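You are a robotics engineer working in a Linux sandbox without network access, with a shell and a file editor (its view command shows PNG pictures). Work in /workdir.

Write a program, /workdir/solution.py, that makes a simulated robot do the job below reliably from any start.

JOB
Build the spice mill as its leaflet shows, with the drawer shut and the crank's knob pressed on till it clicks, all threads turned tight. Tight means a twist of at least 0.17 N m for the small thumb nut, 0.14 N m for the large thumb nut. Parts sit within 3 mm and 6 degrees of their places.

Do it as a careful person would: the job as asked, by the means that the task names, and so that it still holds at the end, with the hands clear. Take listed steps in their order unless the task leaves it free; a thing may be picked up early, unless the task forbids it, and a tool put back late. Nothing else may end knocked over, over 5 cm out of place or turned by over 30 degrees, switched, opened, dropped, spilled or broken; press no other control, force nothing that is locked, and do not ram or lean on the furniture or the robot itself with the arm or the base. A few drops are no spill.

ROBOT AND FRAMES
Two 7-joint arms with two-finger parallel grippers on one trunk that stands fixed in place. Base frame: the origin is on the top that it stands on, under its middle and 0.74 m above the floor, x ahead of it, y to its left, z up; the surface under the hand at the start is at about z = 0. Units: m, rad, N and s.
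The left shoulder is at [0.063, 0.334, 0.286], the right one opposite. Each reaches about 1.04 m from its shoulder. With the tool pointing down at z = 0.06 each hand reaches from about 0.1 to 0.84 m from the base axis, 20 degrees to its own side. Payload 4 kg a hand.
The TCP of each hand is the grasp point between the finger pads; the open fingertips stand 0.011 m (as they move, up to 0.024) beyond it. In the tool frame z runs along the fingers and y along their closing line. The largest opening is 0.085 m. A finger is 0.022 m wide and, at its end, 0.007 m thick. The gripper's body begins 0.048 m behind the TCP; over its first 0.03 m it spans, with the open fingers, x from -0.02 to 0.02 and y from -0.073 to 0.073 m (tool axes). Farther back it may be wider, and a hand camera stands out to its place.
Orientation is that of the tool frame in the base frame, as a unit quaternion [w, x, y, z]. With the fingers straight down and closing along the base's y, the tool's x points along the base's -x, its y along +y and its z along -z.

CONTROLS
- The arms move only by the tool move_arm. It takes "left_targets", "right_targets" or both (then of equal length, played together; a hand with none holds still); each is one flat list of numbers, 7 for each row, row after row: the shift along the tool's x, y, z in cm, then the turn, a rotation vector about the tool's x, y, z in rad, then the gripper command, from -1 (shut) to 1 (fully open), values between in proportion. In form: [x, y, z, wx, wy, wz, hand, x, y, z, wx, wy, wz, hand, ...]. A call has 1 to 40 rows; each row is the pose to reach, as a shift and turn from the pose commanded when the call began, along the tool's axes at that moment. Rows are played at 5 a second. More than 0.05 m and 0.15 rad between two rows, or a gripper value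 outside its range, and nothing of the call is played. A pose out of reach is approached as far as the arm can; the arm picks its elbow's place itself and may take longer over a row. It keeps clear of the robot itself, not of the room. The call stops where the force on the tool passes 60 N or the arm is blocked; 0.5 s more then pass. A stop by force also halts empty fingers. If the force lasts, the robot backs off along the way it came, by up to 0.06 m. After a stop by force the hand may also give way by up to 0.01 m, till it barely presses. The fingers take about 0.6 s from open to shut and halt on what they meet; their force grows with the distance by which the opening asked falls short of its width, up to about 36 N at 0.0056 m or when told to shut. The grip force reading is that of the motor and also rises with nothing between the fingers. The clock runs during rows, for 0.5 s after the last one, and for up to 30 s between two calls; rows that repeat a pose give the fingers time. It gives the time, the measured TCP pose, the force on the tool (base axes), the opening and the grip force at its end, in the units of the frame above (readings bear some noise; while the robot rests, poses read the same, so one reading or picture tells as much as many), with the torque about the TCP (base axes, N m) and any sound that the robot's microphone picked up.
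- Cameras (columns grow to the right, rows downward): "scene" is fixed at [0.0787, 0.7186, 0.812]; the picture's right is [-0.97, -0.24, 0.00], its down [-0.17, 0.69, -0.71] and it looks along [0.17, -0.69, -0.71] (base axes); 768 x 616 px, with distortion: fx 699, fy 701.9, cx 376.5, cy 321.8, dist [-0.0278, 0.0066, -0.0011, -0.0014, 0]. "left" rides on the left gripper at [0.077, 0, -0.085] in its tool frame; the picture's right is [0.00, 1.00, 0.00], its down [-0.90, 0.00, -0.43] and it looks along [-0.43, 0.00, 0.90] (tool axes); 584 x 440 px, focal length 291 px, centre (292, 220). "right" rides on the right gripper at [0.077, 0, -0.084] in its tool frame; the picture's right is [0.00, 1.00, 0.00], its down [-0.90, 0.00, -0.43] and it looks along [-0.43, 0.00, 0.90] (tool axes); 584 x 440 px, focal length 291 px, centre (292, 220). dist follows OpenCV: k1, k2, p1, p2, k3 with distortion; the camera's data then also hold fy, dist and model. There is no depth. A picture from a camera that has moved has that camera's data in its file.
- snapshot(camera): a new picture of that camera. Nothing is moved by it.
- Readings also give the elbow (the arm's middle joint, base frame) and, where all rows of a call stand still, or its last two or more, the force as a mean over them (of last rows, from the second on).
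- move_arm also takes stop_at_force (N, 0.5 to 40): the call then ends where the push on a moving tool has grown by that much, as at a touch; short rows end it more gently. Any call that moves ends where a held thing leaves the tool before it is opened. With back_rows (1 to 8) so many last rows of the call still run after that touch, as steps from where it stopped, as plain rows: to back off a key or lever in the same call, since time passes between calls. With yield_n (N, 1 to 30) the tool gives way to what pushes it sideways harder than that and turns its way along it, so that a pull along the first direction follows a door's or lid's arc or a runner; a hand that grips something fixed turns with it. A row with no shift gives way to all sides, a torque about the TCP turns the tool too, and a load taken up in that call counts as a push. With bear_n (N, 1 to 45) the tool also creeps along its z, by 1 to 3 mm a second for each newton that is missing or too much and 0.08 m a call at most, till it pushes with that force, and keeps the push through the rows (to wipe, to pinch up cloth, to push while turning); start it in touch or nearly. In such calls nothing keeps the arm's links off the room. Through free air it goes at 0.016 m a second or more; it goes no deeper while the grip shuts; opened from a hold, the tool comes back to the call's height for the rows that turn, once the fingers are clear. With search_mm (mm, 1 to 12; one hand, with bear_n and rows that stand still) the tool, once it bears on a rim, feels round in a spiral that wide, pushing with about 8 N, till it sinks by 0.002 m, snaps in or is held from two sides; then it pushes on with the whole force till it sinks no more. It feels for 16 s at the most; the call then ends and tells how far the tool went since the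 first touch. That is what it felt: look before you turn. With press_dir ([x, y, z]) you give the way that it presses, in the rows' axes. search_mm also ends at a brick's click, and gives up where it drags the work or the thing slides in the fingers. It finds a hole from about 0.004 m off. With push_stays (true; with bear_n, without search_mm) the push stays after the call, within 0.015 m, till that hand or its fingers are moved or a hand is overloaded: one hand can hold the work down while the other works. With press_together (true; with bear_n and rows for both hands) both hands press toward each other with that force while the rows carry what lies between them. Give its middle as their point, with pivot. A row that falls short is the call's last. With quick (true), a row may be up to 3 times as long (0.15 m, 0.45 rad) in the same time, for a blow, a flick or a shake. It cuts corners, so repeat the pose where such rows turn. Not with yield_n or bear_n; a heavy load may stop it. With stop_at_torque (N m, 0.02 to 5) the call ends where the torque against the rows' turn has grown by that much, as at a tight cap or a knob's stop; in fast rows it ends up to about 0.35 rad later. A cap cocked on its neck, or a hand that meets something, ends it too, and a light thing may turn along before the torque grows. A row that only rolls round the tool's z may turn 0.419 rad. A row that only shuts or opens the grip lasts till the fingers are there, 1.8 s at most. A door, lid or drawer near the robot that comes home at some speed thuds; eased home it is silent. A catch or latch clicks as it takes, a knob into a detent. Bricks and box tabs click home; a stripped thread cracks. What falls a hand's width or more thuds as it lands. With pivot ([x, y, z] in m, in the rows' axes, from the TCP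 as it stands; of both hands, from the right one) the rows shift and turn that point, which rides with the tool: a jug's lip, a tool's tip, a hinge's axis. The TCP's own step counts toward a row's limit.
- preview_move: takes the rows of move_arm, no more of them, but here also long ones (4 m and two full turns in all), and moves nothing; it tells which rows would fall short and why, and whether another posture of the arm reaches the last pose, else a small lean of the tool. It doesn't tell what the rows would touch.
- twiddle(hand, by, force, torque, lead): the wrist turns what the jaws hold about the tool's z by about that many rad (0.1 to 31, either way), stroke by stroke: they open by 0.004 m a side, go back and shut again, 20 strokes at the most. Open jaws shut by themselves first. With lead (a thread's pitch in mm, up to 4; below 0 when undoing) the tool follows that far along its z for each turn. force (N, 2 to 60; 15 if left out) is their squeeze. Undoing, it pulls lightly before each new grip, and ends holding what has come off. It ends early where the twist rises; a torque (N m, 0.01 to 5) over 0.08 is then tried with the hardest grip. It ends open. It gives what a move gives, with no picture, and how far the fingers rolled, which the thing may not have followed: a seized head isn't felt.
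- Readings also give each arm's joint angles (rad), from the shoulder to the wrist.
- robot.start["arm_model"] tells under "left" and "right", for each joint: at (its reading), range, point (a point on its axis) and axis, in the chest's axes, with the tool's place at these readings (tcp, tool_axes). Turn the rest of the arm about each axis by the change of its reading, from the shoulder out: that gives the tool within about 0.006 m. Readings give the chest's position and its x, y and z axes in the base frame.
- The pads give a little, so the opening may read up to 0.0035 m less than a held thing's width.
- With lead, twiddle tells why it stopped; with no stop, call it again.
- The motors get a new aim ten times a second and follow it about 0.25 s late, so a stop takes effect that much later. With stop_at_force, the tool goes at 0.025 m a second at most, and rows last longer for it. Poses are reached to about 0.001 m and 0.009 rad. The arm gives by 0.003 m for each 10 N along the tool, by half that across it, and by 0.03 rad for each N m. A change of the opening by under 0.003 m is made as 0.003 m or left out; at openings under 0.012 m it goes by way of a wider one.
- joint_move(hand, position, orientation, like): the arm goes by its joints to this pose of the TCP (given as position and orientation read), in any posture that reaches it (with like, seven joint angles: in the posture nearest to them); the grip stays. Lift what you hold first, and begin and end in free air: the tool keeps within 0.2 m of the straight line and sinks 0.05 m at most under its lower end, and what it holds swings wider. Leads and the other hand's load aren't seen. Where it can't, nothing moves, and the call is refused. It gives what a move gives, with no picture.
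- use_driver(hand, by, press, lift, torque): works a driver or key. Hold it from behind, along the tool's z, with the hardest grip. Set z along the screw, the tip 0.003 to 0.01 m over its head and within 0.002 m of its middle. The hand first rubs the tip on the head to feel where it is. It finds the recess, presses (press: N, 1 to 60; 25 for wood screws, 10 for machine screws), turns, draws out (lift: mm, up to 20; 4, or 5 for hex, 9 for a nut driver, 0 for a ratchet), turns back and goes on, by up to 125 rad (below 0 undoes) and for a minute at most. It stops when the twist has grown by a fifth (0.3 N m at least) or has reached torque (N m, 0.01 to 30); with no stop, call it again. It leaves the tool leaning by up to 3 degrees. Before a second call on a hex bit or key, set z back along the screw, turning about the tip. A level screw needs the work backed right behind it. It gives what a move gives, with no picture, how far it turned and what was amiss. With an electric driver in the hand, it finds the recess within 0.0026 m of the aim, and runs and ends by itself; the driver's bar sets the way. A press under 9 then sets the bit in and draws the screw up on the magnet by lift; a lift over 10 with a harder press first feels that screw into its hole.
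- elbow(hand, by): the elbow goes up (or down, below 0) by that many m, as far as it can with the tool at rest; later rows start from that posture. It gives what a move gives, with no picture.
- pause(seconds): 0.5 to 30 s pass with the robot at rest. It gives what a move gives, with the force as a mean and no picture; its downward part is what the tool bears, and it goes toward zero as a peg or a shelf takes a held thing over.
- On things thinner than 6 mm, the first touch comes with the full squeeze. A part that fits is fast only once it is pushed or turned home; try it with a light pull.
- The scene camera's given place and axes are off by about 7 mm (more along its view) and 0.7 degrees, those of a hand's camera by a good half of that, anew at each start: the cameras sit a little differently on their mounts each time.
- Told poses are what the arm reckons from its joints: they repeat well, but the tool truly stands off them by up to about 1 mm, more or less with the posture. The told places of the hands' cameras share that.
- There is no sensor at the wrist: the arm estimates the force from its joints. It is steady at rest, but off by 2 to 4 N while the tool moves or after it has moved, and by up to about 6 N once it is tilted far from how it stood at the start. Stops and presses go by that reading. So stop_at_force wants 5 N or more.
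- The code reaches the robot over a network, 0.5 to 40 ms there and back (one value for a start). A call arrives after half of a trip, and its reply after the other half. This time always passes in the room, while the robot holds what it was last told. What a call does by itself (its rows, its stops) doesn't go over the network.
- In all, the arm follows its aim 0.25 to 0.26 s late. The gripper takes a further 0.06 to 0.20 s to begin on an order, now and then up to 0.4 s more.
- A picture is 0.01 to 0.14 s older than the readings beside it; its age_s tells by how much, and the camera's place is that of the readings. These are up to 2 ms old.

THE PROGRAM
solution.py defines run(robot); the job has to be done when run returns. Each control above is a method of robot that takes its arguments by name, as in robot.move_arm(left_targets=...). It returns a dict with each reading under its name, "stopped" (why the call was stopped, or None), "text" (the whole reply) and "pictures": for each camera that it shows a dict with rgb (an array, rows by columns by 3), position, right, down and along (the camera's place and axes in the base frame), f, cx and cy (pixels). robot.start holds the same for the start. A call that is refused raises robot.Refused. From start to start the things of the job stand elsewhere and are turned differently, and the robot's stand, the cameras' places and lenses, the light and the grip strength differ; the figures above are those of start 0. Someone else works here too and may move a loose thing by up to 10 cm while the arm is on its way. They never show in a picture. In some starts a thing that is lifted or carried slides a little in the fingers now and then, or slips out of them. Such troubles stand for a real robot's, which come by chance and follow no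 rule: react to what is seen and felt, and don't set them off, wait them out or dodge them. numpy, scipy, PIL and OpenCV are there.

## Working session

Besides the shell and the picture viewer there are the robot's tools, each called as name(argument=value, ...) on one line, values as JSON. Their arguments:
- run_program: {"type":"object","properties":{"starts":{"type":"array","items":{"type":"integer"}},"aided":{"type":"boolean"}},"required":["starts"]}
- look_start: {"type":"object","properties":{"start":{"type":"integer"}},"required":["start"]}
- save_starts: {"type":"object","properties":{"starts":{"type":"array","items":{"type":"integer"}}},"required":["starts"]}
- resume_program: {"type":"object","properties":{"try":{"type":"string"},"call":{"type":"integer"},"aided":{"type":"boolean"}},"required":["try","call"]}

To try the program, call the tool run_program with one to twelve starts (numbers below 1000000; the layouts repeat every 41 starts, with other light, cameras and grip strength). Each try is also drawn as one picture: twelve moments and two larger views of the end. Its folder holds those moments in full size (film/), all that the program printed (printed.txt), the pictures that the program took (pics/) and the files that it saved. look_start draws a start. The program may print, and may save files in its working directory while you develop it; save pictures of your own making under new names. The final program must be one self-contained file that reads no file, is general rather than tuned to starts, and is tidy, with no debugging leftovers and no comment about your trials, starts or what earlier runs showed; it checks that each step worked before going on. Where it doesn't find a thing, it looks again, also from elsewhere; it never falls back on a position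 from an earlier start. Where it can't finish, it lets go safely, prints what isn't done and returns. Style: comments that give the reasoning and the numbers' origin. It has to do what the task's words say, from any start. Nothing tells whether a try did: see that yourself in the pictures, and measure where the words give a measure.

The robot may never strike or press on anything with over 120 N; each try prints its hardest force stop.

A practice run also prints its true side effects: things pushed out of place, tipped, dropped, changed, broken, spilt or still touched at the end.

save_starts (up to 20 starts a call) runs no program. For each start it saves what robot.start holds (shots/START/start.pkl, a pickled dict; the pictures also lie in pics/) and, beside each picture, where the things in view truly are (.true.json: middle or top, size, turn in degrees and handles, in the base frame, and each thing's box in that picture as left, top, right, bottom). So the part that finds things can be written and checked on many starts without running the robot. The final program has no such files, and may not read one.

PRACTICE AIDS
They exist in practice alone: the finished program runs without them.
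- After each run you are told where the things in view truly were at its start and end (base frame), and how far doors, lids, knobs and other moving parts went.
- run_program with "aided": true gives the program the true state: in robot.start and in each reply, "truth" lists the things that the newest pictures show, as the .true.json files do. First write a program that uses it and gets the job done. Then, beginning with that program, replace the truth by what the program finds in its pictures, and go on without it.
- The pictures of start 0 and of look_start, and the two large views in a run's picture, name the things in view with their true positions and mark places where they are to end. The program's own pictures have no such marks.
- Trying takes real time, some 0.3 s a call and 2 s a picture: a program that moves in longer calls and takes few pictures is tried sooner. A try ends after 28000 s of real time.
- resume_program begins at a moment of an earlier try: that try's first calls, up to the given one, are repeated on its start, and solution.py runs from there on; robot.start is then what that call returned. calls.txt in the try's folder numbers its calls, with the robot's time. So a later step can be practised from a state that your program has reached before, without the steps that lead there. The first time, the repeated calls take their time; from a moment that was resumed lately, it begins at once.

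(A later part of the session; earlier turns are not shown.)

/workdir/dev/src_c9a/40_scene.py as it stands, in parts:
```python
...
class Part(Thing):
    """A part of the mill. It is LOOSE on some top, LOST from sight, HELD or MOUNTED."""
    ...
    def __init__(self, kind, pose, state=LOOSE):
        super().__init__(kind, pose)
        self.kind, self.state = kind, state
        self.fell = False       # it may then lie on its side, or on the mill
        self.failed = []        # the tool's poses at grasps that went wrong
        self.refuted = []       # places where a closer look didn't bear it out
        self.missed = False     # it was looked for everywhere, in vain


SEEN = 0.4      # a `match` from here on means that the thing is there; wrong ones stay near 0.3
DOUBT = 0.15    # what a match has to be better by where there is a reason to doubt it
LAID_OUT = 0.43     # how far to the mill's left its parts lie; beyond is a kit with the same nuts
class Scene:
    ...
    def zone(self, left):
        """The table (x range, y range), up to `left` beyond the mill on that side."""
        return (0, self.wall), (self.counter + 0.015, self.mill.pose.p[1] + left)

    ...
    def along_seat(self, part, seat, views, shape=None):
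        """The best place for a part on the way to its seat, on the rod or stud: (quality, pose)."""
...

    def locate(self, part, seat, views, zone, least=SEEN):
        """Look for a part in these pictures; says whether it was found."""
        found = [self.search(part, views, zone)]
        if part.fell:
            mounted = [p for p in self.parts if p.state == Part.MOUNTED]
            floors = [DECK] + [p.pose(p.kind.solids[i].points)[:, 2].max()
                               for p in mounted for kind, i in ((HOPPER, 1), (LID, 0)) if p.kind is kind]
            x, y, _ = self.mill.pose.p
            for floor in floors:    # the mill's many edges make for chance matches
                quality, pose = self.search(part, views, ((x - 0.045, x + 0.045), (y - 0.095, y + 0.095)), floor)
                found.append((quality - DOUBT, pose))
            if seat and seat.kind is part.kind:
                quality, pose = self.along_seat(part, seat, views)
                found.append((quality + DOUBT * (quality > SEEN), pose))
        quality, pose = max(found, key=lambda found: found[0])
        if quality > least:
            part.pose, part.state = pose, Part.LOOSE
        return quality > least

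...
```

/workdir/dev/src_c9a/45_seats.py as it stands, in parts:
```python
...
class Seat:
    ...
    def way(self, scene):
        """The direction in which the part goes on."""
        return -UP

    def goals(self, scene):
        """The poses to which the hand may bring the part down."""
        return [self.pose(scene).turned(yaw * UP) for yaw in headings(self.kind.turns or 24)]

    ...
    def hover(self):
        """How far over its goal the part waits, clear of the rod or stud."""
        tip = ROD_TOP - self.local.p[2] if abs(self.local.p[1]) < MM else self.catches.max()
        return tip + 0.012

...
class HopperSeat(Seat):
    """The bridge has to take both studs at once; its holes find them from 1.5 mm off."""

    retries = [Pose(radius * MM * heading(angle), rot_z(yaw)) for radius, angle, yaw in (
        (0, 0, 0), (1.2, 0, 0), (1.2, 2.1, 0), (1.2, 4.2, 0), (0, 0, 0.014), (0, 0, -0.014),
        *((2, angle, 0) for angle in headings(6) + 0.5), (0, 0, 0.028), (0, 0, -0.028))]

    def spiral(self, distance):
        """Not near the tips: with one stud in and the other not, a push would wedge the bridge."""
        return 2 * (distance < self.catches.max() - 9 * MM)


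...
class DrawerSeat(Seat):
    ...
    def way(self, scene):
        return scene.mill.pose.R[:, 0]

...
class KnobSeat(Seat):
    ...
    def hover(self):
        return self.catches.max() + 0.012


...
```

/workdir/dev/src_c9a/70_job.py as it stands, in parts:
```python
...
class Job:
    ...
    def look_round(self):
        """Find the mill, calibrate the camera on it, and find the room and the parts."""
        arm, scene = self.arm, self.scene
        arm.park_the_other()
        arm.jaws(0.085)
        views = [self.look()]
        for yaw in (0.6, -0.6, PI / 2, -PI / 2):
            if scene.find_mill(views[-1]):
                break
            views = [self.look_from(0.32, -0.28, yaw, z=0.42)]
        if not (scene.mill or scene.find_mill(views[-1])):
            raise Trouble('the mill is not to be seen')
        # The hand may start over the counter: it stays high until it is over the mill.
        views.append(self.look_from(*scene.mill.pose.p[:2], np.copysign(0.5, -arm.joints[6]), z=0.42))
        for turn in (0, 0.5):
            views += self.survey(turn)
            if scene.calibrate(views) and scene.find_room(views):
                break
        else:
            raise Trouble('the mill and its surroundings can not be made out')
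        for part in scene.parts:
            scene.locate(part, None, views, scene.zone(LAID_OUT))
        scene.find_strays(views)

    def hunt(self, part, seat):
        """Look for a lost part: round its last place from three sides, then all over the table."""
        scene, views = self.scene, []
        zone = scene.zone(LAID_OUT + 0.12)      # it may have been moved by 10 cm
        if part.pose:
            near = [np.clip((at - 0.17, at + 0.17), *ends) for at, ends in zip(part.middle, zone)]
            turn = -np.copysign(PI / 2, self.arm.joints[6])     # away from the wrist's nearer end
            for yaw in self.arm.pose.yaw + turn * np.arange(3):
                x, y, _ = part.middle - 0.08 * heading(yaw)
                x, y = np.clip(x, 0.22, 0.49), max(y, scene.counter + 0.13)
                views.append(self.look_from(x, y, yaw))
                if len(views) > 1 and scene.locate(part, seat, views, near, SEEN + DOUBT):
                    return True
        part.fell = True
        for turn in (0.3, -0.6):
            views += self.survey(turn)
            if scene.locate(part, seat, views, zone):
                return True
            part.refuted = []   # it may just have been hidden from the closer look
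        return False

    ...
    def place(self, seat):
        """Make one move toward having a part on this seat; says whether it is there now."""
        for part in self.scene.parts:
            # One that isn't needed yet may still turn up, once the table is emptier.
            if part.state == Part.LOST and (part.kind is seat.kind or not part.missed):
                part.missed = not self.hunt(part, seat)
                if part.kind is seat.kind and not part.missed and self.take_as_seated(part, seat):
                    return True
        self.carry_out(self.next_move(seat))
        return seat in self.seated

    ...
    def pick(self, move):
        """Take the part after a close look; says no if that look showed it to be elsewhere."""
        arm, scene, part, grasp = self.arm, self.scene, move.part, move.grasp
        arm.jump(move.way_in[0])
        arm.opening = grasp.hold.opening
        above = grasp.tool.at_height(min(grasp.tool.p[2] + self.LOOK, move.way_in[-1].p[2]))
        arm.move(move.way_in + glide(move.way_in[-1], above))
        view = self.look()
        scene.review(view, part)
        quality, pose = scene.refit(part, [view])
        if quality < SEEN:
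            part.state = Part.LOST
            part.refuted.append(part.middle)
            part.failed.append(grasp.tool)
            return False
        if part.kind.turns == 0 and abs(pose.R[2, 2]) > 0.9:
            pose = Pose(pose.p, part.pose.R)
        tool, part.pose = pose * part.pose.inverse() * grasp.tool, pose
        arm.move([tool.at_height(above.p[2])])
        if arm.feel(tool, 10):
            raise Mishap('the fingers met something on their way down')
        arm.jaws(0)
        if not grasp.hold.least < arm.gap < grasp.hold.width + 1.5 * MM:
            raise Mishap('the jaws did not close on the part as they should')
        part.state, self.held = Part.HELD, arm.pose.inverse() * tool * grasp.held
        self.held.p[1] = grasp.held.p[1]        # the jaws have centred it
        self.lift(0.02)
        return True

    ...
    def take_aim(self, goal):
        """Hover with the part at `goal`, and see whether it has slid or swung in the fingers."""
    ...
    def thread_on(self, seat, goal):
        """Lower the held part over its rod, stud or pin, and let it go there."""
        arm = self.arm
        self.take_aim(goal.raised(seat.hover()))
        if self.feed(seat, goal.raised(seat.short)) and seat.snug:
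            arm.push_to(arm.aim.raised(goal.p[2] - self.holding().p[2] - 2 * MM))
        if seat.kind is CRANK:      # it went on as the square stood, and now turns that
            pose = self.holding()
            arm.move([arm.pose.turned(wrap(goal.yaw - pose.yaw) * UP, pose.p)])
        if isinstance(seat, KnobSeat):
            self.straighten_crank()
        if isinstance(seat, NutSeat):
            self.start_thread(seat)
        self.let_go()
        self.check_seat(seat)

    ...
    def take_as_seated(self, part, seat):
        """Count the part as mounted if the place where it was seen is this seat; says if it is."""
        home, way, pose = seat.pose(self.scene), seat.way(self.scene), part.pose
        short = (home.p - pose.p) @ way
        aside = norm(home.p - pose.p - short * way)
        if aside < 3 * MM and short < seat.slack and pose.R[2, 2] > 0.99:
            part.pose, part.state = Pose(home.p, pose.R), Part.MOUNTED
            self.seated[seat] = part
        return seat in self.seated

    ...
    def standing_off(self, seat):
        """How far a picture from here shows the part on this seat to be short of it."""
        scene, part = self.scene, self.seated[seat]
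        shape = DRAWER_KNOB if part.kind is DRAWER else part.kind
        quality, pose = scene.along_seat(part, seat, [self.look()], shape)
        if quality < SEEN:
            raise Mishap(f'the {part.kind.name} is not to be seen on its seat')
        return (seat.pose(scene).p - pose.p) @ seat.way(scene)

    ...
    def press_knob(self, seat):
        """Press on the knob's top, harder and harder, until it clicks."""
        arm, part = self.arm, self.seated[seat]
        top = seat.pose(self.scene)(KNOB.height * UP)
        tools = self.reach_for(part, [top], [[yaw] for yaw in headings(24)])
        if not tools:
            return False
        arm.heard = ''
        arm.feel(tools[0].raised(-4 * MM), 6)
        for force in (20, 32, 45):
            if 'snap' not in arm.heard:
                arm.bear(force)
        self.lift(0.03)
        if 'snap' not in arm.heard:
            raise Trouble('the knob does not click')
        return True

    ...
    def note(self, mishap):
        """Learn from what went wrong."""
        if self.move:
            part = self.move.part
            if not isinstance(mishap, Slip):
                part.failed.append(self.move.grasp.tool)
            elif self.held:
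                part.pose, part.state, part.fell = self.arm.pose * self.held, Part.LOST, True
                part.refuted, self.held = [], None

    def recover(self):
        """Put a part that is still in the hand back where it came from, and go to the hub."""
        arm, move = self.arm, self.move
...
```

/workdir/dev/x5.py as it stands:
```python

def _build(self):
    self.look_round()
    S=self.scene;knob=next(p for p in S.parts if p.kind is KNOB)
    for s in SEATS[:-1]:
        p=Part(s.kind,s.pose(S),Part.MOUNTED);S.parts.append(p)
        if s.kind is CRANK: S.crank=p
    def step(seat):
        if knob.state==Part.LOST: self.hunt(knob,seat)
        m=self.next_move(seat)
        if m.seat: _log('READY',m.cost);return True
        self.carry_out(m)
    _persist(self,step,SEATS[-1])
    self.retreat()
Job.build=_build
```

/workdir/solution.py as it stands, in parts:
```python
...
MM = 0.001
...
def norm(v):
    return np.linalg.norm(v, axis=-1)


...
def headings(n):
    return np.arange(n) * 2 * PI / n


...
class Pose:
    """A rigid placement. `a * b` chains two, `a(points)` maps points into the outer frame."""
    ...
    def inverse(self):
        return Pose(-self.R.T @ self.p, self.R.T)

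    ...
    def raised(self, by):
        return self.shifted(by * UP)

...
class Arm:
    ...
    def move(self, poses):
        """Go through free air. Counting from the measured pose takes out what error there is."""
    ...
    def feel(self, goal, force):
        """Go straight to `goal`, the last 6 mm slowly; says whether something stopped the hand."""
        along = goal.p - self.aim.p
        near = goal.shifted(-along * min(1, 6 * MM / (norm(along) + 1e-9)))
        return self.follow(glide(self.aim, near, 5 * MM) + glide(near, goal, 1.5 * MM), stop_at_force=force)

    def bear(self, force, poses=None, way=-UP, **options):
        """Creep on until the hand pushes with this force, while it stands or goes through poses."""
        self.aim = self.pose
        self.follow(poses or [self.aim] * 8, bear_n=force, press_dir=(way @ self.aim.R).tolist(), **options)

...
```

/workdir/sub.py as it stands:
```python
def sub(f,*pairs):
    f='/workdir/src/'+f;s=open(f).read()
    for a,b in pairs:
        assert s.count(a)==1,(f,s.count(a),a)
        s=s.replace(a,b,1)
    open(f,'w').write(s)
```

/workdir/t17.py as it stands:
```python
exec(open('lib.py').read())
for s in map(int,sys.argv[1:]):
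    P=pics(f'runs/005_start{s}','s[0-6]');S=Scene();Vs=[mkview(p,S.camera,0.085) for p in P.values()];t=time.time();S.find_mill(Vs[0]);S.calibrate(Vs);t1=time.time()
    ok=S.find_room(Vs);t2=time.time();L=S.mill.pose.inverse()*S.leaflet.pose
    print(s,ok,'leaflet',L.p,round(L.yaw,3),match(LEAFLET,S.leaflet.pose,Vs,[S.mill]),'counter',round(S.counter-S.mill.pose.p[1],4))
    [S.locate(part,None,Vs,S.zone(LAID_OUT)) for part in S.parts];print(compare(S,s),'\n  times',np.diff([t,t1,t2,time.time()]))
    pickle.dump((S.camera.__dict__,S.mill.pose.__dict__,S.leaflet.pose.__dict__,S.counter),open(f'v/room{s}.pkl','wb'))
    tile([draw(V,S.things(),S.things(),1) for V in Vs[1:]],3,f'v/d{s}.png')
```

```bash
cd /workdir && grep -n "locate(\|hunt(" src/*.py dev/hooks.py t17.py t34.py | cut -c1-150; cat > e.py <<'E'
from sub import sub
sub('45_seats.py',
("""    def goals(self, scene):
        \"\"\"The poses to which""","""    def offsets(self, scene, pose):
        \"\"\"How far a part at `pose` is short of the seat, and how far off the line that leads to it.\"\"\"
        left = self.pose(scene).p - pose.p
        short = left @ self.way(scene)
        return short, norm(left - short * self.way(scene))

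    def goals(self, scene):
        \"\"\"The poses to which"""),
("""        *((2, angle, 0) for angle in headings(6) + 0.5), (0, 0, 0.028), (0, 0, -0.028))]""",
"""        *((2, angle, 0) for angle in headings(6) + 0.5), (0, 0, 0.028), (0, 0, -0.028),
        *((3.2, angle, 0) for angle in headings(8)))]"""),
("""its holes find them from 1.5 mm off.""","""its holes find them from 1 mm off."""))
sub('40_scene.py',
("""        self.failed = []        #""","""        self.over = None        # the seat over which it last left the hand: it may be on that
        self.failed = []        #"""),
("""    def locate(self, part, seat, views, zone, least=SEEN):""","""    def locate(self, part, views, zone, least=SEEN):"""),
("""            if seat and seat.kind is part.kind:
                quality, pose = self.along_seat(part, seat, views)
                found.append((quality + DOUBT * (quality > SEEN), pose))
""","""        if part.over:
            quality, pose = self.along_seat(part, part.over, views)
            found.append((quality + DOUBT * (quality > SEEN), pose))
"""))
sub('70_job.py',
("scene.locate(part, None, views, scene.zone(LAID_OUT))","scene.locate(part, views, scene.zone(LAID_OUT))"),
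("def hunt(self, part, seat):","def hunt(self, part):"),
("scene.locate(part, seat, views, near, SEEN + DOUBT)","scene.locate(part, views, near, SEEN + DOUBT)"),
("scene.locate(part, seat, views, zone)","scene.locate(part, views, zone)"),
("""                part.missed = not self.hunt(part, seat)
                if part.kind is seat.kind and not part.missed and self.take_as_seated(part, seat):""",
"""                part.missed = not self.hunt(part)
                if part.over is seat and not part.missed and self.take_as_seated(part, seat):"""),
("""        part.state, self.held = Part.HELD, arm.pose.inverse() * tool * grasp.held
""","""        part.state, part.over = Part.HELD, None
        self.held = arm.pose.inverse() * tool * grasp.held
"""),
("""        self.take_aim(goal.raised(seat.hover()))
""","""        self.take_aim(goal.raised(seat.hover()))
        arm.heard = ''      # a knob with a light catch may click as early as this
"""),
("""        part.fell = True
        if quality > SEEN:
            part.pose, part.state = pose, Part.LOOSE""","""        part.fell, part.over = True, seat
        if quality > SEEN:
            part.pose, part.state = pose, Part.LOOSE"""),
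("""        home, way, pose = seat.pose(self.scene), seat.way(self.scene), part.pose
        short = (home.p - pose.p) @ way
        aside = norm(home.p - pose.p - short * way)
        if aside < 3 * MM and short < seat.slack and pose.R[2, 2] > 0.99:
            part.pose, part.state = Pose(home.p, pose.R), Part.MOUNTED""",
"""        short, aside = seat.offsets(self.scene, part.pose)
        if aside < 3 * MM and short < seat.slack and part.pose.R[2, 2] > 0.99:
            part.pose, part.state = Pose(seat.pose(self.scene).p, part.pose.R), Part.MOUNTED"""),
("""        return (seat.pose(scene).p - pose.p) @ seat.way(scene)""","""        return seat.offsets(scene, pose)[0]"""),
("""        arm.heard = ''
        arm.feel(tools[0].raised(-4 * MM), 6)
        for force in (20, 32, 45):
            if 'snap' not in arm.heard:
                arm.bear(force)
""","""        arm.feel(tools[0].raised(-4 * MM), 6)
        for force in (20, 32, 45):
            arm.bear(force)
            if 'snap' in arm.heard:
                break
"""),
("""        if self.move:
            part = self.move.part
            if not""","""        if self.move:
            part, seat = self.move.part, self.move.seat
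            if not"""),
("""                part.refuted, self.held = [], None
""","""                part.refuted, self.held = [], None
                if seat and seat.offsets(self.scene, part.pose)[1] < 0.025:     # the ring's bore
                    part.over = seat
"""))
E
python e.py && sed -i 's/self.hunt(knob,seat)/self.hunt(knob)/' dev/x5.py && python build.py && python -c "
import ast;ast.parse(open('solution.py').read())" && python -m pyflakes solution.py 2>&1 | head
```

```text
src/40_scene.py:184:    def locate(self, part, seat, views, zone, least=SEEN):
src/70_job.py:83:            scene.locate(part, None, views, scene.zone(LAID_OUT))
src/70_job.py:86:    def hunt(self, part, seat):
src/70_job.py:97:                if len(views) > 1 and scene.locate(part, seat, views, near, SEEN + DOUBT):
src/70_job.py:102:            if scene.locate(part, seat, views, zone):
src/70_job.py:114:                part.missed = not self.hunt(part, seat)
t17.py:6:    [S.locate(part,None,Vs,S.zone(LAID_OUT)) for part in S.parts];print(compare(S,s),'\n  times',np.diff([t,t1,t2,time.time()]))
python3.13: No module named pyflakes
```

```bash
cd /workdir && sed -i 's/S.locate(part,None,Vs/S.locate(part,Vs/' t17.py
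```

```text
(no output)
```

run_program(starts=[20,21,23,24,25,26,27,28,29,30,31,32], aided=true)

```text
start 20: the program ran to its end; ended at 1476 s after 425 calls; force stops 0; side effects: none; picture: runs/030_start20/film.png
truly, at the start (base frame, m): mill drawer middle [0.174, -0.085, 0.019], turned 23.0 degrees; lower burr middle [0.28, 0.011, 0.007], turned 36.0 degrees; copper bush middle [0.397, -0.349, 0.005], turned 161.0 degrees; upper burr middle [0.151, -0.347, 0.051], turned 82.0 degrees; green burr ring middle [0.511, -0.153, 0.018], turned 177.0 degrees; hopper middle [0.401, 0.172, 0.023], turned -97.0 degrees; pillar middle [0.138, -0.213, 0.018], turned 51.0 degrees; red fibre washer middle [0.534, 0.109, 0.004], turned -40.0 degrees; pillar middle [0.318, -0.125, 0.018], turned -27.0 degrees; red fibre washer middle [0.262, 0.088, 0.004], turned -52.0 degrees; hopper lid middle [0.499, -0.007, 0.011], turned 95.0 degrees; crank middle [0.244, -0.192, 0.014], turned 29.0 degrees; steel collar middle [0.499, -0.306, 0.004], turned 96.0 degrees; small thumb nut middle [0.347, 0.036, 0.007], turned 154.0 degrees; large thumb nut middle [0.291, -0.31, 0.007], turned 34.0 degrees; crank knob middle [0.552, -0.373, 0.013], turned 1.0 degrees
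truly, at the end (base frame, m): mill drawer middle [0.385, -0.107, 0.031], turned -90.0 degrees; lower burr middle [0.395, -0.107, 0.073], turned 33.0 degrees; copper bush middle [0.395, -0.107, 0.085], turned 173.0 degrees; green burr ring middle [0.395, -0.108, 0.084], turned 177.0 degrees; hopper middle [0.394, -0.107, 0.125], turned -90.0 degrees; red fibre washer middle [0.395, -0.186, 0.114], turned -40.0 degrees; pillar middle [0.395, -0.185, 0.084], turned -35.0 degrees; hopper lid middle [0.395, -0.107, 0.153], turned 95.0 degrees; crank middle [0.396, -0.148, 0.18], turned -90.0 degrees; steel collar middle [0.395, -0.107, 0.187], turned 74.0 degrees; small thumb nut middle [0.395, -0.185, 0.125], turned -91.0 degrees; small thumb nut middle [0.395, -0.029, 0.125], turned -137.0 degrees; large thumb nut middle [0.395, -0.107, 0.199], turned 37.0 degrees; crank knob middle [0.396, -0.193, 0.19], turned -16.0 degrees; spice mill leaflet middle [0.679, -0.107, 0.133], turned -90.0 degrees; blue relay middle [0.25, 0.573, 0.009], turned -90.0 degrees
t 1476 mishaps 0 hunts 0 aside 3

start 21: the program ran to its end; ended at 1576 s after 441 calls; force stops 0; side effects: none; picture: runs/030_start21/film.png
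truly, at the start (base frame, m): mill drawer middle [0.451, 0.016, 0.019], turned -21.0 degrees; lower burr middle [0.215, -0.153, 0.007], turned 52.0 degrees; copper bush middle [0.502, -0.378, 0.005], turned 109.0 degrees; upper burr middle [0.367, -0.29, 0.051], turned -112.0 degrees; green burr ring middle [0.455, -0.106, 0.018], turned -117.0 degrees; hopper middle [0.319, 0.2, 0.023], turned -72.0 degrees; pillar middle [0.239, -0.004, 0.018], turned 22.0 degrees; red fibre washer middle [0.184, 0.279, 0.004], turned -168.0 degrees; pillar middle [0.181, -0.034, 0.018], turned -44.0 degrees; red fibre washer middle [0.159, 0.168, 0.004], turned 47.0 degrees; hopper lid middle [0.446, 0.145, 0.011], turned -89.0 degrees; crank middle [0.321, -0.218, 0.014], turned -169.0 degrees; steel collar middle [0.094, -0.153, 0.004], turned -72.0 degrees; small thumb nut middle [0.254, -0.062, 0.007], turned -114.0 degrees; small thumb nut middle [0.513, 0.22, 0.007], turned 135.0 degrees; large thumb nut middle [0.255, -0.33, 0.007], turned -48.0 degrees
truly, at the end (base frame, m): mill drawer middle [0.335, -0.057, 0.031], turned -90.0 degrees; copper bush middle [0.345, -0.057, 0.085], turned 107.0 degrees; upper burr middle [0.345, -0.057, 0.132], turned -91.0 degrees; green burr ring middle [0.344, -0.058, 0.084], turned -120.0 degrees; hopper middle [0.344, -0.057, 0.125], turned -90.0 degrees; pillar middle [0.344, -0.135, 0.084], turned 21.0 degrees; red fibre washer middle [0.345, -0.135, 0.114], turned -168.0 degrees; pillar middle [0.345, 0.021, 0.084], turned -45.0 degrees; red fibre washer middle [0.345, 0.021, 0.114], turned 33.0 degrees; hopper lid middle [0.345, -0.057, 0.153], turned -90.0 degrees; crank middle [0.345, -0.098, 0.18], turned -91.0 degrees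; steel collar middle [0.345, -0.057, 0.187], turned -76.0 degrees; small thumb nut middle [0.345, -0.135, 0.125], turned -107.0 degrees; small thumb nut middle [0.345, 0.021, 0.125], turned 143.0 degrees; large thumb nut middle [0.345, -0.057, 0.199], turned -42.0 degrees; crank knob middle [0.344, -0.143, 0.19], turned 125.0 degrees
t 1576 mishaps 0 hunts 0 aside 3

start 23: the program ran to its end; ended at 1520 s after 432 calls; force stops 0; side effects: none; picture: runs/030_start23/film.png
truly, at the start (base frame, m): mill drawer middle [0.153, -0.001, 0.019], turned 161.0 degrees; lower burr middle [0.24, -0.322, 0.007], turned -37.0 degrees; copper bush middle [0.373, -0.414, 0.005], turned 3.0 degrees; upper burr middle [0.526, -0.224, 0.051], turned 80.0 degrees; green burr ring middle [0.261, -0.137, 0.018], turned -2.0 degrees; hopper middle [0.381, 0.142, 0.023], turned -95.0 degrees; pillar middle [0.266, -0.203, 0.018], turned 128.0 degrees; red fibre washer middle [0.295, 0.01, 0.004], turned -180.0 degrees; pillar middle [0.662, -0.391, 0.018], turned -103.0 degrees; red fibre washer middle [0.254, 0.036, 0.004], turned 90.0 degrees; hopper lid middle [0.509, 0.039, 0.011], turned -180.0 degrees; crank middle [0.498, -0.353, 0.014], turned -17.0 degrees; steel collar middle [0.471, -0.425, 0.004], turned 37.0 degrees; small thumb nut middle [0.538, 0.134, 0.007], turned -127.0 degrees; small thumb nut middle [0.13, 0.167, 0.007], turned 63.0 degrees; large thumb nut middle [0.512, -0.112, 0.007], turned -159.0 degrees
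truly, at the end (base frame, m): mill drawer middle [0.385, -0.107, 0.031], turned -89.0 degrees; copper bush middle [0.395, -0.107, 0.085], turned 20.0 degrees; upper burr middle [0.395, -0.107, 0.132], turned 91.0 degrees; green burr ring middle [0.396, -0.106, 0.084], turned -2.0 degrees; hopper middle [0.395, -0.107, 0.125], turned -90.0 degrees; pillar middle [0.395, -0.029, 0.084], turned 129.0 degrees; red fibre washer middle [0.395, -0.185, 0.114], turned 136.0 degrees; pillar middle [0.395, -0.185, 0.084], turned -100.0 degrees; red fibre washer middle [0.395, -0.029, 0.114], turned 59.0 degrees; hopper lid middle [0.395, -0.107, 0.153], turned 178.0 degrees; crank middle [0.396, -0.148, 0.18], turned -89.0 degrees; steel collar middle [0.395, -0.107, 0.187], turned 15.0 degrees; small thumb nut middle [0.395, -0.029, 0.125], turned -121.0 degrees; small thumb nut middle [0.395, -0.185, 0.125], turned 72.0 degrees; large thumb nut middle [0.395, -0.107, 0.199], turned -147.0 degrees; crank knob middle [0.396, -0.193, 0.19], turned -74.0 degrees
t 1520 mishaps 0 hunts 2 aside 3

start 24: the program ran to its end; ended at 1443 s after 406 calls; force stops 0; side effects: none; picture: runs/030_start24/film.png
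truly, at the start (base frame, m): mill drawer middle [0.291, -0.283, 0.019], turned 8.0 degrees; lower burr middle [0.152, -0.211, 0.007], turned -70.0 degrees; copper bush middle [0.235, -0.15, 0.005], turned -75.0 degrees; upper burr middle [0.503, -0.293, 0.051], turned -179.0 degrees; green burr ring middle [0.424, -0.286, 0.018], turned 147.0 degrees; hopper middle [0.5, 0.143, 0.023], turned -88.0 degrees; pillar middle [0.153, -0.337, 0.018], turned -78.0 degrees; red fibre washer middle [0.203, 0.219, 0.004], turned -33.0 degrees; pillar middle [0.266, -0.399, 0.018], turned 154.0 degrees; red fibre washer middle [0.3, -0.042, 0.004], turned 144.0 degrees; hopper lid middle [0.504, -0.05, 0.011], turned -92.0 degrees; crank middle [0.564, -0.381, 0.014], turned -14.0 degrees; steel collar middle [0.304, -0.109, 0.004], turned 167.0 degrees; small thumb nut middle [0.52, -0.162, 0.007], turned -83.0 degrees; large thumb nut middle [0.338, -0.411, 0.007], turned 90.0 degrees; crank knob middle [0.254, -0.096, 0.013], turned 2.0 degrees
truly, at the end (base frame, m): mill drawer middle [0.385, -0.107, 0.031], turned -90.0 degrees; copper bush middle [0.395, -0.107, 0.085], turned -79.0 degrees; upper burr middle [0.395, -0.107, 0.132], turned -180.0 degrees; green burr ring middle [0.396, -0.108, 0.084], turned 146.0 degrees; hopper middle [0.395, -0.107, 0.125], turned -90.0 degrees; red fibre washer middle [0.395, -0.185, 0.114], turned -63.0 degrees; pillar middle [0.395, -0.185, 0.084], turned 137.0 degrees; red fibre washer middle [0.395, -0.029, 0.114], turned 115.0 degrees; hopper lid middle [0.395, -0.107, 0.153], turned -87.0 degrees; crank middle [0.395, -0.148, 0.18], turned -90.0 degrees; steel collar middle [0.395, -0.107, 0.187], turned 161.0 degrees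; small thumb nut middle [0.395, -0.029, 0.125], turned -144.0 degrees; small thumb nut middle [0.395, -0.185, 0.125], turned -104.0 degrees; large thumb nut middle [0.395, -0.107, 0.199], turned 121.0 degrees; crank knob middle [0.396, -0.193, 0.19], turned 45.0 degrees; spice mill leaflet middle [0.674, -0.102, 0.133], turned -90.0 degrees
t 1443 mishaps 0 hunts 1 aside 2

start 25: the program ran to its end; ended at 1777 s after 515 calls; force stops 0; side effects: none; picture: runs/030_start25/film.png
truly, at the start (base frame, m): mill drawer middle [0.262, 0.112, 0.019], turned -110.0 degrees; lower burr middle [0.259, -0.028, 0.007], turned 31.0 degrees; copper bush middle [0.179, -0.007, 0.005], turned -14.0 degrees; upper burr middle [0.518, -0.201, 0.051], turned -27.0 degrees; green burr ring middle [0.238, -0.266, 0.018], turned 104.0 degrees; hopper middle [0.524, 0.215, 0.023], turned 5.0 degrees; pillar middle [0.544, -0.144, 0.018], turned -86.0 degrees; red fibre washer middle [0.498, -0.04, 0.004], turned -77.0 degrees; pillar middle [0.525, -0.315, 0.018], turned -120.0 degrees; red fibre washer middle [0.203, -0.123, 0.004], turned -69.0 degrees; hopper lid middle [0.509, 0.067, 0.011], turned -110.0 degrees; crank middle [0.317, -0.262, 0.014], turned -74.0 degrees; steel collar middle [0.278, -0.136, 0.004], turned 49.0 degrees; small thumb nut middle [0.116, 0.031, 0.007], turned -115.0 degrees; small thumb nut middle [0.277, 0.208, 0.007], turned 96.0 degrees; large thumb nut middle [0.531, -0.091, 0.007], turned -82.0 degrees
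truly, at the end (base frame, m): mill drawer middle [0.385, -0.106, 0.031], turned -90.0 degrees; upper burr middle [0.395, -0.107, 0.132], turned -1.0 degrees; green burr ring middle [0.395, -0.107, 0.084], turned 90.0 degrees; hopper middle [0.395, -0.106, 0.125], turned -90.0 degrees; pillar middle [0.395, -0.029, 0.084], turned -89.0 degrees; red fibre washer middle [0.395, -0.185, 0.114], turned -126.0 degrees; pillar middle [0.395, -0.185, 0.084], turned -114.0 degrees; hopper lid middle [0.395, -0.107, 0.153], turned -110.0 degrees; crank middle [0.395, -0.148, 0.18], turned -90.0 degrees; steel collar middle [0.395, -0.107, 0.187], turned 47.0 degrees; small thumb nut middle [0.395, -0.185, 0.125], turned 12.0 degrees; small thumb nut middle [0.395, -0.029, 0.125], turned 90.0 degrees; large thumb nut middle [0.395, -0.107, 0.199], turned -91.0 degrees; crank knob middle [0.395, -0.193, 0.19], turned -92.0 degrees; spice mill leaflet middle [0.681, -0.103, 0.133], turned -90.0 degrees; blue relay middle [0.25, 0.573, 0.009], turned -90.0 degrees
t 1777 mishaps 5 hunts 4 aside 5

start 26: the program ran to its end; ended at 1790 s after 526 calls; force stops 0; side effects: none; picture: runs/030_start26/film.png
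truly, at the start (base frame, m): mill drawer middle [0.189, -0.087, 0.019], turned 146.0 degrees; lower burr middle [0.269, -0.336, 0.007], turned 2.0 degrees; copper bush middle [0.424, -0.484, 0.005], turned -23.0 degrees; upper burr middle [0.312, -0.264, 0.051], turned -55.0 degrees; green burr ring middle [0.305, -0.498, 0.018], turned -133.0 degrees; hopper middle [0.46, -0.017, 0.023], turned -177.0 degrees; pillar middle [0.626, -0.61, 0.018], turned 126.0 degrees; red fibre washer middle [0.211, -0.195, 0.004], turned -123.0 degrees; pillar middle [0.523, -0.394, 0.018], turned 81.0 degrees; red fibre washer middle [0.308, -0.162, 0.004], turned 125.0 degrees; hopper lid middle [0.508, -0.187, 0.011], turned 155.0 degrees; crank middle [0.439, -0.583, 0.014], turned 149.0 degrees; steel collar middle [0.116, -0.62, 0.004], turned -69.0 degrees; small thumb nut middle [0.417, -0.11, 0.007], turned -9.0 degrees; small thumb nut middle [0.26, -0.191, 0.007], turned 48.0 degrees; large thumb nut middle [0.494, -0.282, 0.007], turned -122.0 degrees
truly, at the end (base frame, m): mill drawer middle [0.385, -0.308, 0.031], turned -90.0 degrees; upper burr middle [0.395, -0.307, 0.132], turned -89.0 degrees; green burr ring middle [0.394, -0.308, 0.084], turned -129.0 degrees; hopper middle [0.395, -0.307, 0.125], turned -90.0 degrees; pillar middle [0.395, -0.229, 0.084], turned 126.0 degrees; red fibre washer middle [0.395, -0.229, 0.114], turned -78.0 degrees; pillar middle [0.395, -0.385, 0.084], turned 82.0 degrees; red fibre washer middle [0.395, -0.385, 0.114], turned 64.0 degrees; hopper lid middle [0.395, -0.308, 0.153], turned 156.0 degrees; crank middle [0.395, -0.348, 0.18], turned -89.0 degrees; steel collar middle [0.395, -0.307, 0.187], turned -73.0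 degrees; small thumb nut middle [0.395, -0.385, 0.125], turned 1.0 degrees; small thumb nut middle [0.395, -0.229, 0.125], turned 56.0 degrees; large thumb nut middle [0.395, -0.307, 0.199], turned -126.0 degrees; crank knob middle [0.396, -0.393, 0.19], turned 77.0 degrees; spice mill leaflet middle [0.68, -0.323, 0.133], turned -90.0 degrees
t 1790 mishaps 5 hunts 3 aside 3

start 27: the program ran to its end; ended at 2154 s after 682 calls; force stops 0; side effects: none; picture: runs/030_start27/film.png
truly, at the start (base frame, m): mill drawer middle [0.245, -0.285, 0.019], turned -66.0 degrees; lower burr middle [0.089, -0.547, 0.007], turned -136.0 degrees; copper bush middle [0.329, -0.381, 0.005], turned 97.0 degrees; upper burr middle [0.317, -0.56, 0.051], turned 174.0 degrees; green burr ring middle [0.45, -0.52, 0.018], turned 12.0 degrees; hopper middle [0.328, -0.038, 0.023], turned 24.0 degrees; pillar middle [0.382, -0.594, 0.018], turned -50.0 degrees; red fibre washer middle [0.475, -0.038, 0.004], turned -142.0 degrees; pillar middle [0.389, -0.53, 0.018], turned 79.0 degrees; red fibre washer middle [0.092, -0.109, 0.004], turned 44.0 degrees; hopper lid middle [0.502, -0.148, 0.011], turned -138.0 degrees; crank middle [0.507, -0.32, 0.014], turned 21.0 degrees; steel collar middle [0.186, -0.555, 0.004], turned -134.0 degrees; small thumb nut middle [0.503, 0.06, 0.007], turned 151.0 degrees; small thumb nut middle [0.387, -0.144, 0.007], turned 118.0 degrees; large thumb nut middle [0.639, -0.578, 0.007], turned -12.0 degrees
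truly, at the end (base frame, m): mill drawer middle [0.385, -0.307, 0.031], turned -90.0 degrees; copper bush middle [0.395, -0.307, 0.085], turned 35.0 degrees; green burr ring middle [0.396, -0.307, 0.084], turned 28.0 degrees; hopper middle [0.395, -0.307, 0.125], turned -90.0 degrees; pillar middle [0.395, -0.385, 0.084], turned -47.0 degrees; red fibre washer middle [0.395, -0.385, 0.114], turned -143.0 degrees; pillar middle [0.394, -0.229, 0.084], turned 80.0 degrees; red fibre washer middle [0.395, -0.229, 0.114], turned 73.0 degrees; hopper lid middle [0.395, -0.307, 0.153], turned -141.0 degrees; crank middle [0.381, -0.345, 0.18], turned -110.0 degrees; steel collar middle [0.395, -0.307, 0.187], turned -152.0 degrees; small thumb nut middle [0.395, -0.385, 0.125], turned 157.0 degrees; small thumb nut middle [0.395, -0.229, 0.125], turned 123.0 degrees; large thumb nut middle [0.395, -0.307, 0.199], turned -12.0 degrees; crank knob middle [0.216, -0.066, 0.017], turned -120.0 degrees; hob knob middle [0.25, 0.113, 0.009], turned -90.0 degrees
Stopped: the knob did not go on: too much was in the way
Not done: knob
t 2154 mishaps 1 hunts 5 aside 8

start 28: the program ran to its end; ended at 1585 s after 431 calls; force stops 0; side effects: none; picture: runs/030_start28/film.png
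truly, at the start (base frame, m): mill drawer middle [0.297, -0.024, 0.019], turned -97.0 degrees; lower burr middle [0.5, -0.281, 0.007], turned -28.0 degrees; copper bush middle [0.288, -0.601, 0.005], turned -112.0 degrees; upper burr middle [0.492, -0.461, 0.051], turned -119.0 degrees; green burr ring middle [0.312, -0.289, 0.018], turned -167.0 degrees; hopper middle [0.19, -0.19, 0.023], turned 72.0 degrees; pillar middle [0.388, -0.496, 0.018], turned 16.0 degrees; red fibre washer middle [0.326, -0.161, 0.004], turned -44.0 degrees; pillar middle [0.08, -0.504, 0.018], turned -74.0 degrees; hopper lid middle [0.508, -0.174, 0.011], turned 160.0 degrees; crank middle [0.206, -0.422, 0.014], turned -154.0 degrees; steel collar middle [0.208, -0.627, 0.004], turned -111.0 degrees; small thumb nut middle [0.434, -0.086, 0.007], turned 157.0 degrees; small thumb nut middle [0.548, -0.054, 0.007], turned 113.0 degrees; large thumb nut middle [0.146, -0.606, 0.007], turned -21.0 degrees; crank knob middle [0.256, -0.507, 0.013], turned 168.0 degrees
truly, at the end (base frame, m): mill drawer middle [0.385, -0.308, 0.031], turned -90.0 degrees; lower burr middle [0.395, -0.307, 0.073], turned -56.0 degrees; upper burr middle [0.395, -0.307, 0.132], turned -90.0 degrees; green burr ring middle [0.396, -0.307, 0.084], turned -166.0 degrees; hopper middle [0.395, -0.307, 0.125], turned 90.0 degrees; pillar middle [0.395, -0.385, 0.084], turned 18.0 degrees; red fibre washer middle [0.395, -0.229, 0.114], turned -59.0 degrees; pillar middle [0.395, -0.229, 0.084], turned -58.0 degrees; red fibre washer middle [0.395, -0.385, 0.114], turned 145.0 degrees; hopper lid middle [0.395, -0.307, 0.153], turned 163.0 degrees; crank middle [0.395, -0.348, 0.18], turned -90.0 degrees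; steel collar middle [0.395, -0.307, 0.187], turned -119.0 degrees; small thumb nut middle [0.395, -0.229, 0.125], turned 159.0 degrees; small thumb nut middle [0.395, -0.385, 0.125], turned 124.0 degrees; large thumb nut middle [0.395, -0.307, 0.199], turned -30.0 degrees; crank knob middle [0.395, -0.393, 0.19], turned -135.0 degrees
t 1585 mishaps 1 hunts 1 aside 1

start 29: the program ran to its end; ended at 1548 s after 438 calls; force stops 0; side effects: none; picture: runs/030_start29/film.png
truly, at the start (base frame, m): mill drawer middle [0.098, 0.186, 0.019], turned 90.0 degrees; lower burr middle [0.413, -0.49, 0.007], turned 91.0 degrees; copper bush middle [0.42, -0.281, 0.005], turned -79.0 degrees; upper burr middle [0.468, -0.064, 0.051], turned -23.0 degrees; green burr ring middle [0.404, -0.42, 0.018], turned 91.0 degrees; hopper middle [0.166, -0.133, 0.023], turned -131.0 degrees; pillar middle [0.577, -0.381, 0.018], turned 86.0 degrees; red fibre washer middle [0.252, 0.132, 0.004], turned 143.0 degrees; pillar middle [0.522, -0.438, 0.018], turned -161.0 degrees; red fibre washer middle [0.2, 0.067, 0.004], turned -173.0 degrees; hopper lid middle [0.452, 0.039, 0.011], turned -72.0 degrees; crank middle [0.206, -0.385, 0.014], turned -168.0 degrees; steel collar middle [0.23, -0.26, 0.004], turned -95.0 degrees; small thumb nut middle [0.155, 0.123, 0.007], turned 26.0 degrees; small thumb nut middle [0.361, 0.1, 0.007], turned 112.0 degrees; large thumb nut middle [0.287, -0.319, 0.007], turned 9.0 degrees
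truly, at the end (base frame, m): mill drawer middle [0.335, -0.156, 0.031], turned -90.0 degrees; copper bush middle [0.345, -0.157, 0.085], turned -75.0 degrees; upper burr middle [0.345, -0.157, 0.132], turned 0.0 degrees; green burr ring middle [0.344, -0.157, 0.084], turned 135.0 degrees; hopper middle [0.345, -0.158, 0.125], turned -90.0 degrees; pillar middle [0.345, -0.079, 0.084], turned 87.0 degrees; red fibre washer middle [0.345, -0.236, 0.114], turned 98.0 degrees; pillar middle [0.345, -0.235, 0.084], turned -160.0 degrees; hopper lid middle [0.345, -0.157, 0.153], turned -70.0 degrees; crank middle [0.345, -0.197, 0.18], turned -90.0 degrees; steel collar middle [0.345, -0.157, 0.187], turned -99.0 degrees; small thumb nut middle [0.345, -0.235, 0.125], turned 30.0 degrees; small thumb nut middle [0.345, -0.079, 0.125], turned 123.0 degrees; large thumb nut middle [0.345, -0.157, 0.199], turned 18.0 degrees; crank knob middle [0.345, -0.243, 0.19], turned -83.0 degrees; spice mill leaflet middle [0.622, -0.121, 0.133], turned -91.0 degrees
t 1548 mishaps 1 hunts 0 aside 4

start 30: the program ran to its end; ended at 1722 s after 527 calls; force stops 0; side effects: none; picture: runs/030_start30/film.png
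truly, at the start (base frame, m): mill drawer middle [0.224, 0.066, 0.019], turned -54.0 degrees; lower burr middle [0.27, -0.305, 0.007], turned -121.0 degrees; copper bush middle [0.095, -0.114, 0.005], turned -107.0 degrees; upper burr middle [0.501, -0.226, 0.051], turned -105.0 degrees; green burr ring middle [0.167, -0.313, 0.018], turned 121.0 degrees; hopper middle [0.506, -0.078, 0.023], turned -102.0 degrees; pillar middle [0.363, -0.298, 0.018], turned 113.0 degrees; red fibre washer middle [0.219, 0.178, 0.004], turned -20.0 degrees; pillar middle [0.271, -0.16, 0.018], turned 38.0 degrees; red fibre washer middle [0.339, 0.045, 0.004], turned 179.0 degrees; hopper lid middle [0.406, 0.144, 0.011], turned 7.0 degrees; crank middle [0.468, -0.294, 0.014], turned -1.0 degrees; steel collar middle [0.295, -0.03, 0.004], turned 108.0 degrees; small thumb nut middle [0.189, -0.14, 0.007], turned -2.0 degrees; small thumb nut middle [0.242, -0.107, 0.007], turned -48.0 degrees; large thumb nut middle [0.486, -0.362, 0.007], turned -51.0 degrees
truly, at the end (base frame, m): mill drawer middle [0.385, -0.106, 0.031], turned -90.0 degrees; lower burr middle [0.395, -0.107, 0.073], turned -121.0 degrees; upper burr middle [0.395, -0.107, 0.132], turned -90.0 degrees; green burr ring middle [0.395, -0.107, 0.084], turned 116.0 degrees; hopper middle [0.395, -0.107, 0.125], turned -90.0 degrees; pillar middle [0.395, -0.186, 0.084], turned 112.0 degrees; red fibre washer middle [0.395, -0.185, 0.114], turned -49.0 degrees; pillar middle [0.395, -0.029, 0.084], turned 59.0 degrees; red fibre washer middle [0.395, -0.029, 0.114], turned 164.0 degrees; hopper lid middle [0.395, -0.107, 0.153], turned 6.0 degrees; crank middle [0.396, -0.148, 0.18], turned -90.0 degrees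; steel collar middle [0.395, -0.107, 0.187], turned 84.0 degrees; small thumb nut middle [0.395, -0.029, 0.125], turned 6.0 degrees; small thumb nut middle [0.395, -0.185, 0.125], turned -43.0 degrees; large thumb nut middle [0.395, -0.107, 0.199], turned -37.0 degrees; crank knob middle [0.395, -0.193, 0.19], turned -76.0 degrees
t 1722 mishaps 5 hunts 5 aside 4

start 31: the program ran to its end; ended at 794 s after 394 calls; force stops 0; side effects: none; picture: runs/030_start31/film.png
truly, at the start (base frame, m): mill drawer middle [0.258, 0.092, 0.019], turned -77.0 degrees; lower burr middle [0.098, -0.097, 0.007], turned 124.0 degrees; copper bush middle [0.304, -0.378, 0.005], turned -38.0 degrees; upper burr middle [0.455, -0.299, 0.051], turned -67.0 degrees; green burr ring middle [0.445, -0.168, 0.018], turned -33.0 degrees; hopper middle [0.393, 0.205, 0.023], turned -70.0 degrees; pillar middle [0.546, -0.324, 0.018], turned -129.0 degrees; red fibre washer middle [0.211, -0.037, 0.004], turned -96.0 degrees; pillar middle [0.38, -0.353, 0.018], turned -136.0 degrees; red fibre washer middle [0.211, -0.107, 0.004], turned -158.0 degrees; hopper lid middle [0.456, 0.024, 0.011], turned 28.0 degrees; crank middle [0.317, -0.257, 0.014], turned -91.0 degrees; steel collar middle [0.217, -0.185, 0.004], turned -105.0 degrees; small thumb nut middle [0.231, 0.271, 0.007], turned 170.0 degrees; small thumb nut middle [0.088, 0.061, 0.007], turned 119.0 degrees; large thumb nut middle [0.263, -0.239, 0.007], turned 152.0 degrees
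truly, at the end (base frame, m): mill drawer middle [0.335, -0.057, 0.031], turned -90.0 degrees; copper bush middle [0.345, -0.057, 0.085], turned -40.0 degrees; upper burr middle [0.345, -0.057, 0.132], turned -90.0 degrees; green burr ring middle [0.346, -0.057, 0.084], turned -36.0 degrees; hopper middle [0.345, -0.056, 0.125], turned -90.0 degrees; pillar middle [0.345, -0.135, 0.084], turned -129.0 degrees; red fibre washer middle [0.345, -0.135, 0.115], turned 40.0 degrees; pillar middle [0.345, 0.021, 0.084], turned -118.0 degrees; red fibre washer middle [0.345, 0.021, 0.115], turned -158.0 degrees; hopper lid middle [0.456, 0.024, 0.011], turned 28.0 degrees; crank middle [0.317, -0.257, 0.014], turned -91.0 degrees; steel collar middle [0.217, -0.185, 0.004], turned -105.0 degrees; small thumb nut middle [0.28, 0.208, 0.007], turned -178.0 degrees; small thumb nut middle [0.088, 0.061, 0.007], turned 119.0 degrees; large thumb nut middle [0.263, -0.239, 0.007], turned 152.0 degrees; crank knob middle [0.204, -0.283, 0.013], turned -65.0 degrees
Stopped: the small thumb nut did not go on: stopped in row 4 (right hand): the held thing left the tool; the commanded pose is now the measured one
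Not done: small thumb nut, small thumb nut, lid, crank, collar, large thumb nut, knob
t 794 mishaps 3 hunts 2 aside 11

start 32: the program ran to its end; ended at 1383 s after 382 calls; force stops 0; side effects: none; picture: runs/030_start32/film.png
truly, at the start (base frame, m): mill drawer middle [0.244, -0.384, 0.019], turned 79.0 degrees; lower burr middle [0.51, -0.453, 0.007], turned 105.0 degrees; copper bush middle [0.321, -0.351, 0.005], turned -86.0 degrees; upper burr middle [0.292, -0.725, 0.051], turned -43.0 degrees; green burr ring middle [0.211, -0.301, 0.018], turned -90.0 degrees; hopper middle [0.4, -0.272, 0.023], turned -90.0 degrees; pillar middle [0.371, -0.641, 0.018], turned 94.0 degrees; red fibre washer middle [0.256, -0.628, 0.004], turned -29.0 degrees; pillar middle [0.155, -0.522, 0.018], turned 20.0 degrees; red fibre washer middle [0.27, -0.3, 0.004], turned -90.0 degrees; hopper lid middle [0.509, -0.309, 0.011], turned 7.0 degrees; crank middle [0.191, -0.732, 0.014], turned -44.0 degrees; steel collar middle [0.403, -0.76, 0.004], turned 82.0 degrees; small thumb nut middle [0.311, -0.641, 0.007], turned -63.0 degrees; small thumb nut middle [0.239, -0.574, 0.007], turned 126.0 degrees; large thumb nut middle [0.604, -0.796, 0.007], turned -15.0 degrees
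truly, at the end (base frame, m): mill drawer middle [0.385, -0.508, 0.031], turned -90.0 degrees; lower burr middle [0.395, -0.507, 0.073], turned 99.0 degrees; copper bush middle [0.395, -0.507, 0.085], turned -74.0 degrees; green burr ring middle [0.396, -0.507, 0.084], turned -90.0 degrees; hopper middle [0.395, -0.507, 0.125], turned -90.0 degrees; pillar middle [0.395, -0.585, 0.084], turned 89.0 degrees; red fibre washer middle [0.395, -0.585, 0.114], turned 2.0 degrees; pillar middle [0.395, -0.43, 0.084], turned 15.0 degrees; red fibre washer middle [0.394, -0.429, 0.114], turned -17.0 degrees; hopper lid middle [0.395, -0.506, 0.153], turned 3.0 degrees; crank middle [0.395, -0.547, 0.18], turned -91.0 degrees; steel collar middle [0.395, -0.507, 0.187], turned -16.0 degrees; small thumb nut middle [0.395, -0.585, 0.125], turned -65.0 degrees; small thumb nut middle [0.395, -0.429, 0.125], turned 151.0 degrees; large thumb nut middle [0.395, -0.507, 0.199], turned -8.0 degrees; crank knob middle [0.394, -0.593, 0.189], turned 95.0 degrees
t 1383 mishaps 0 hunts 0 aside 0
```

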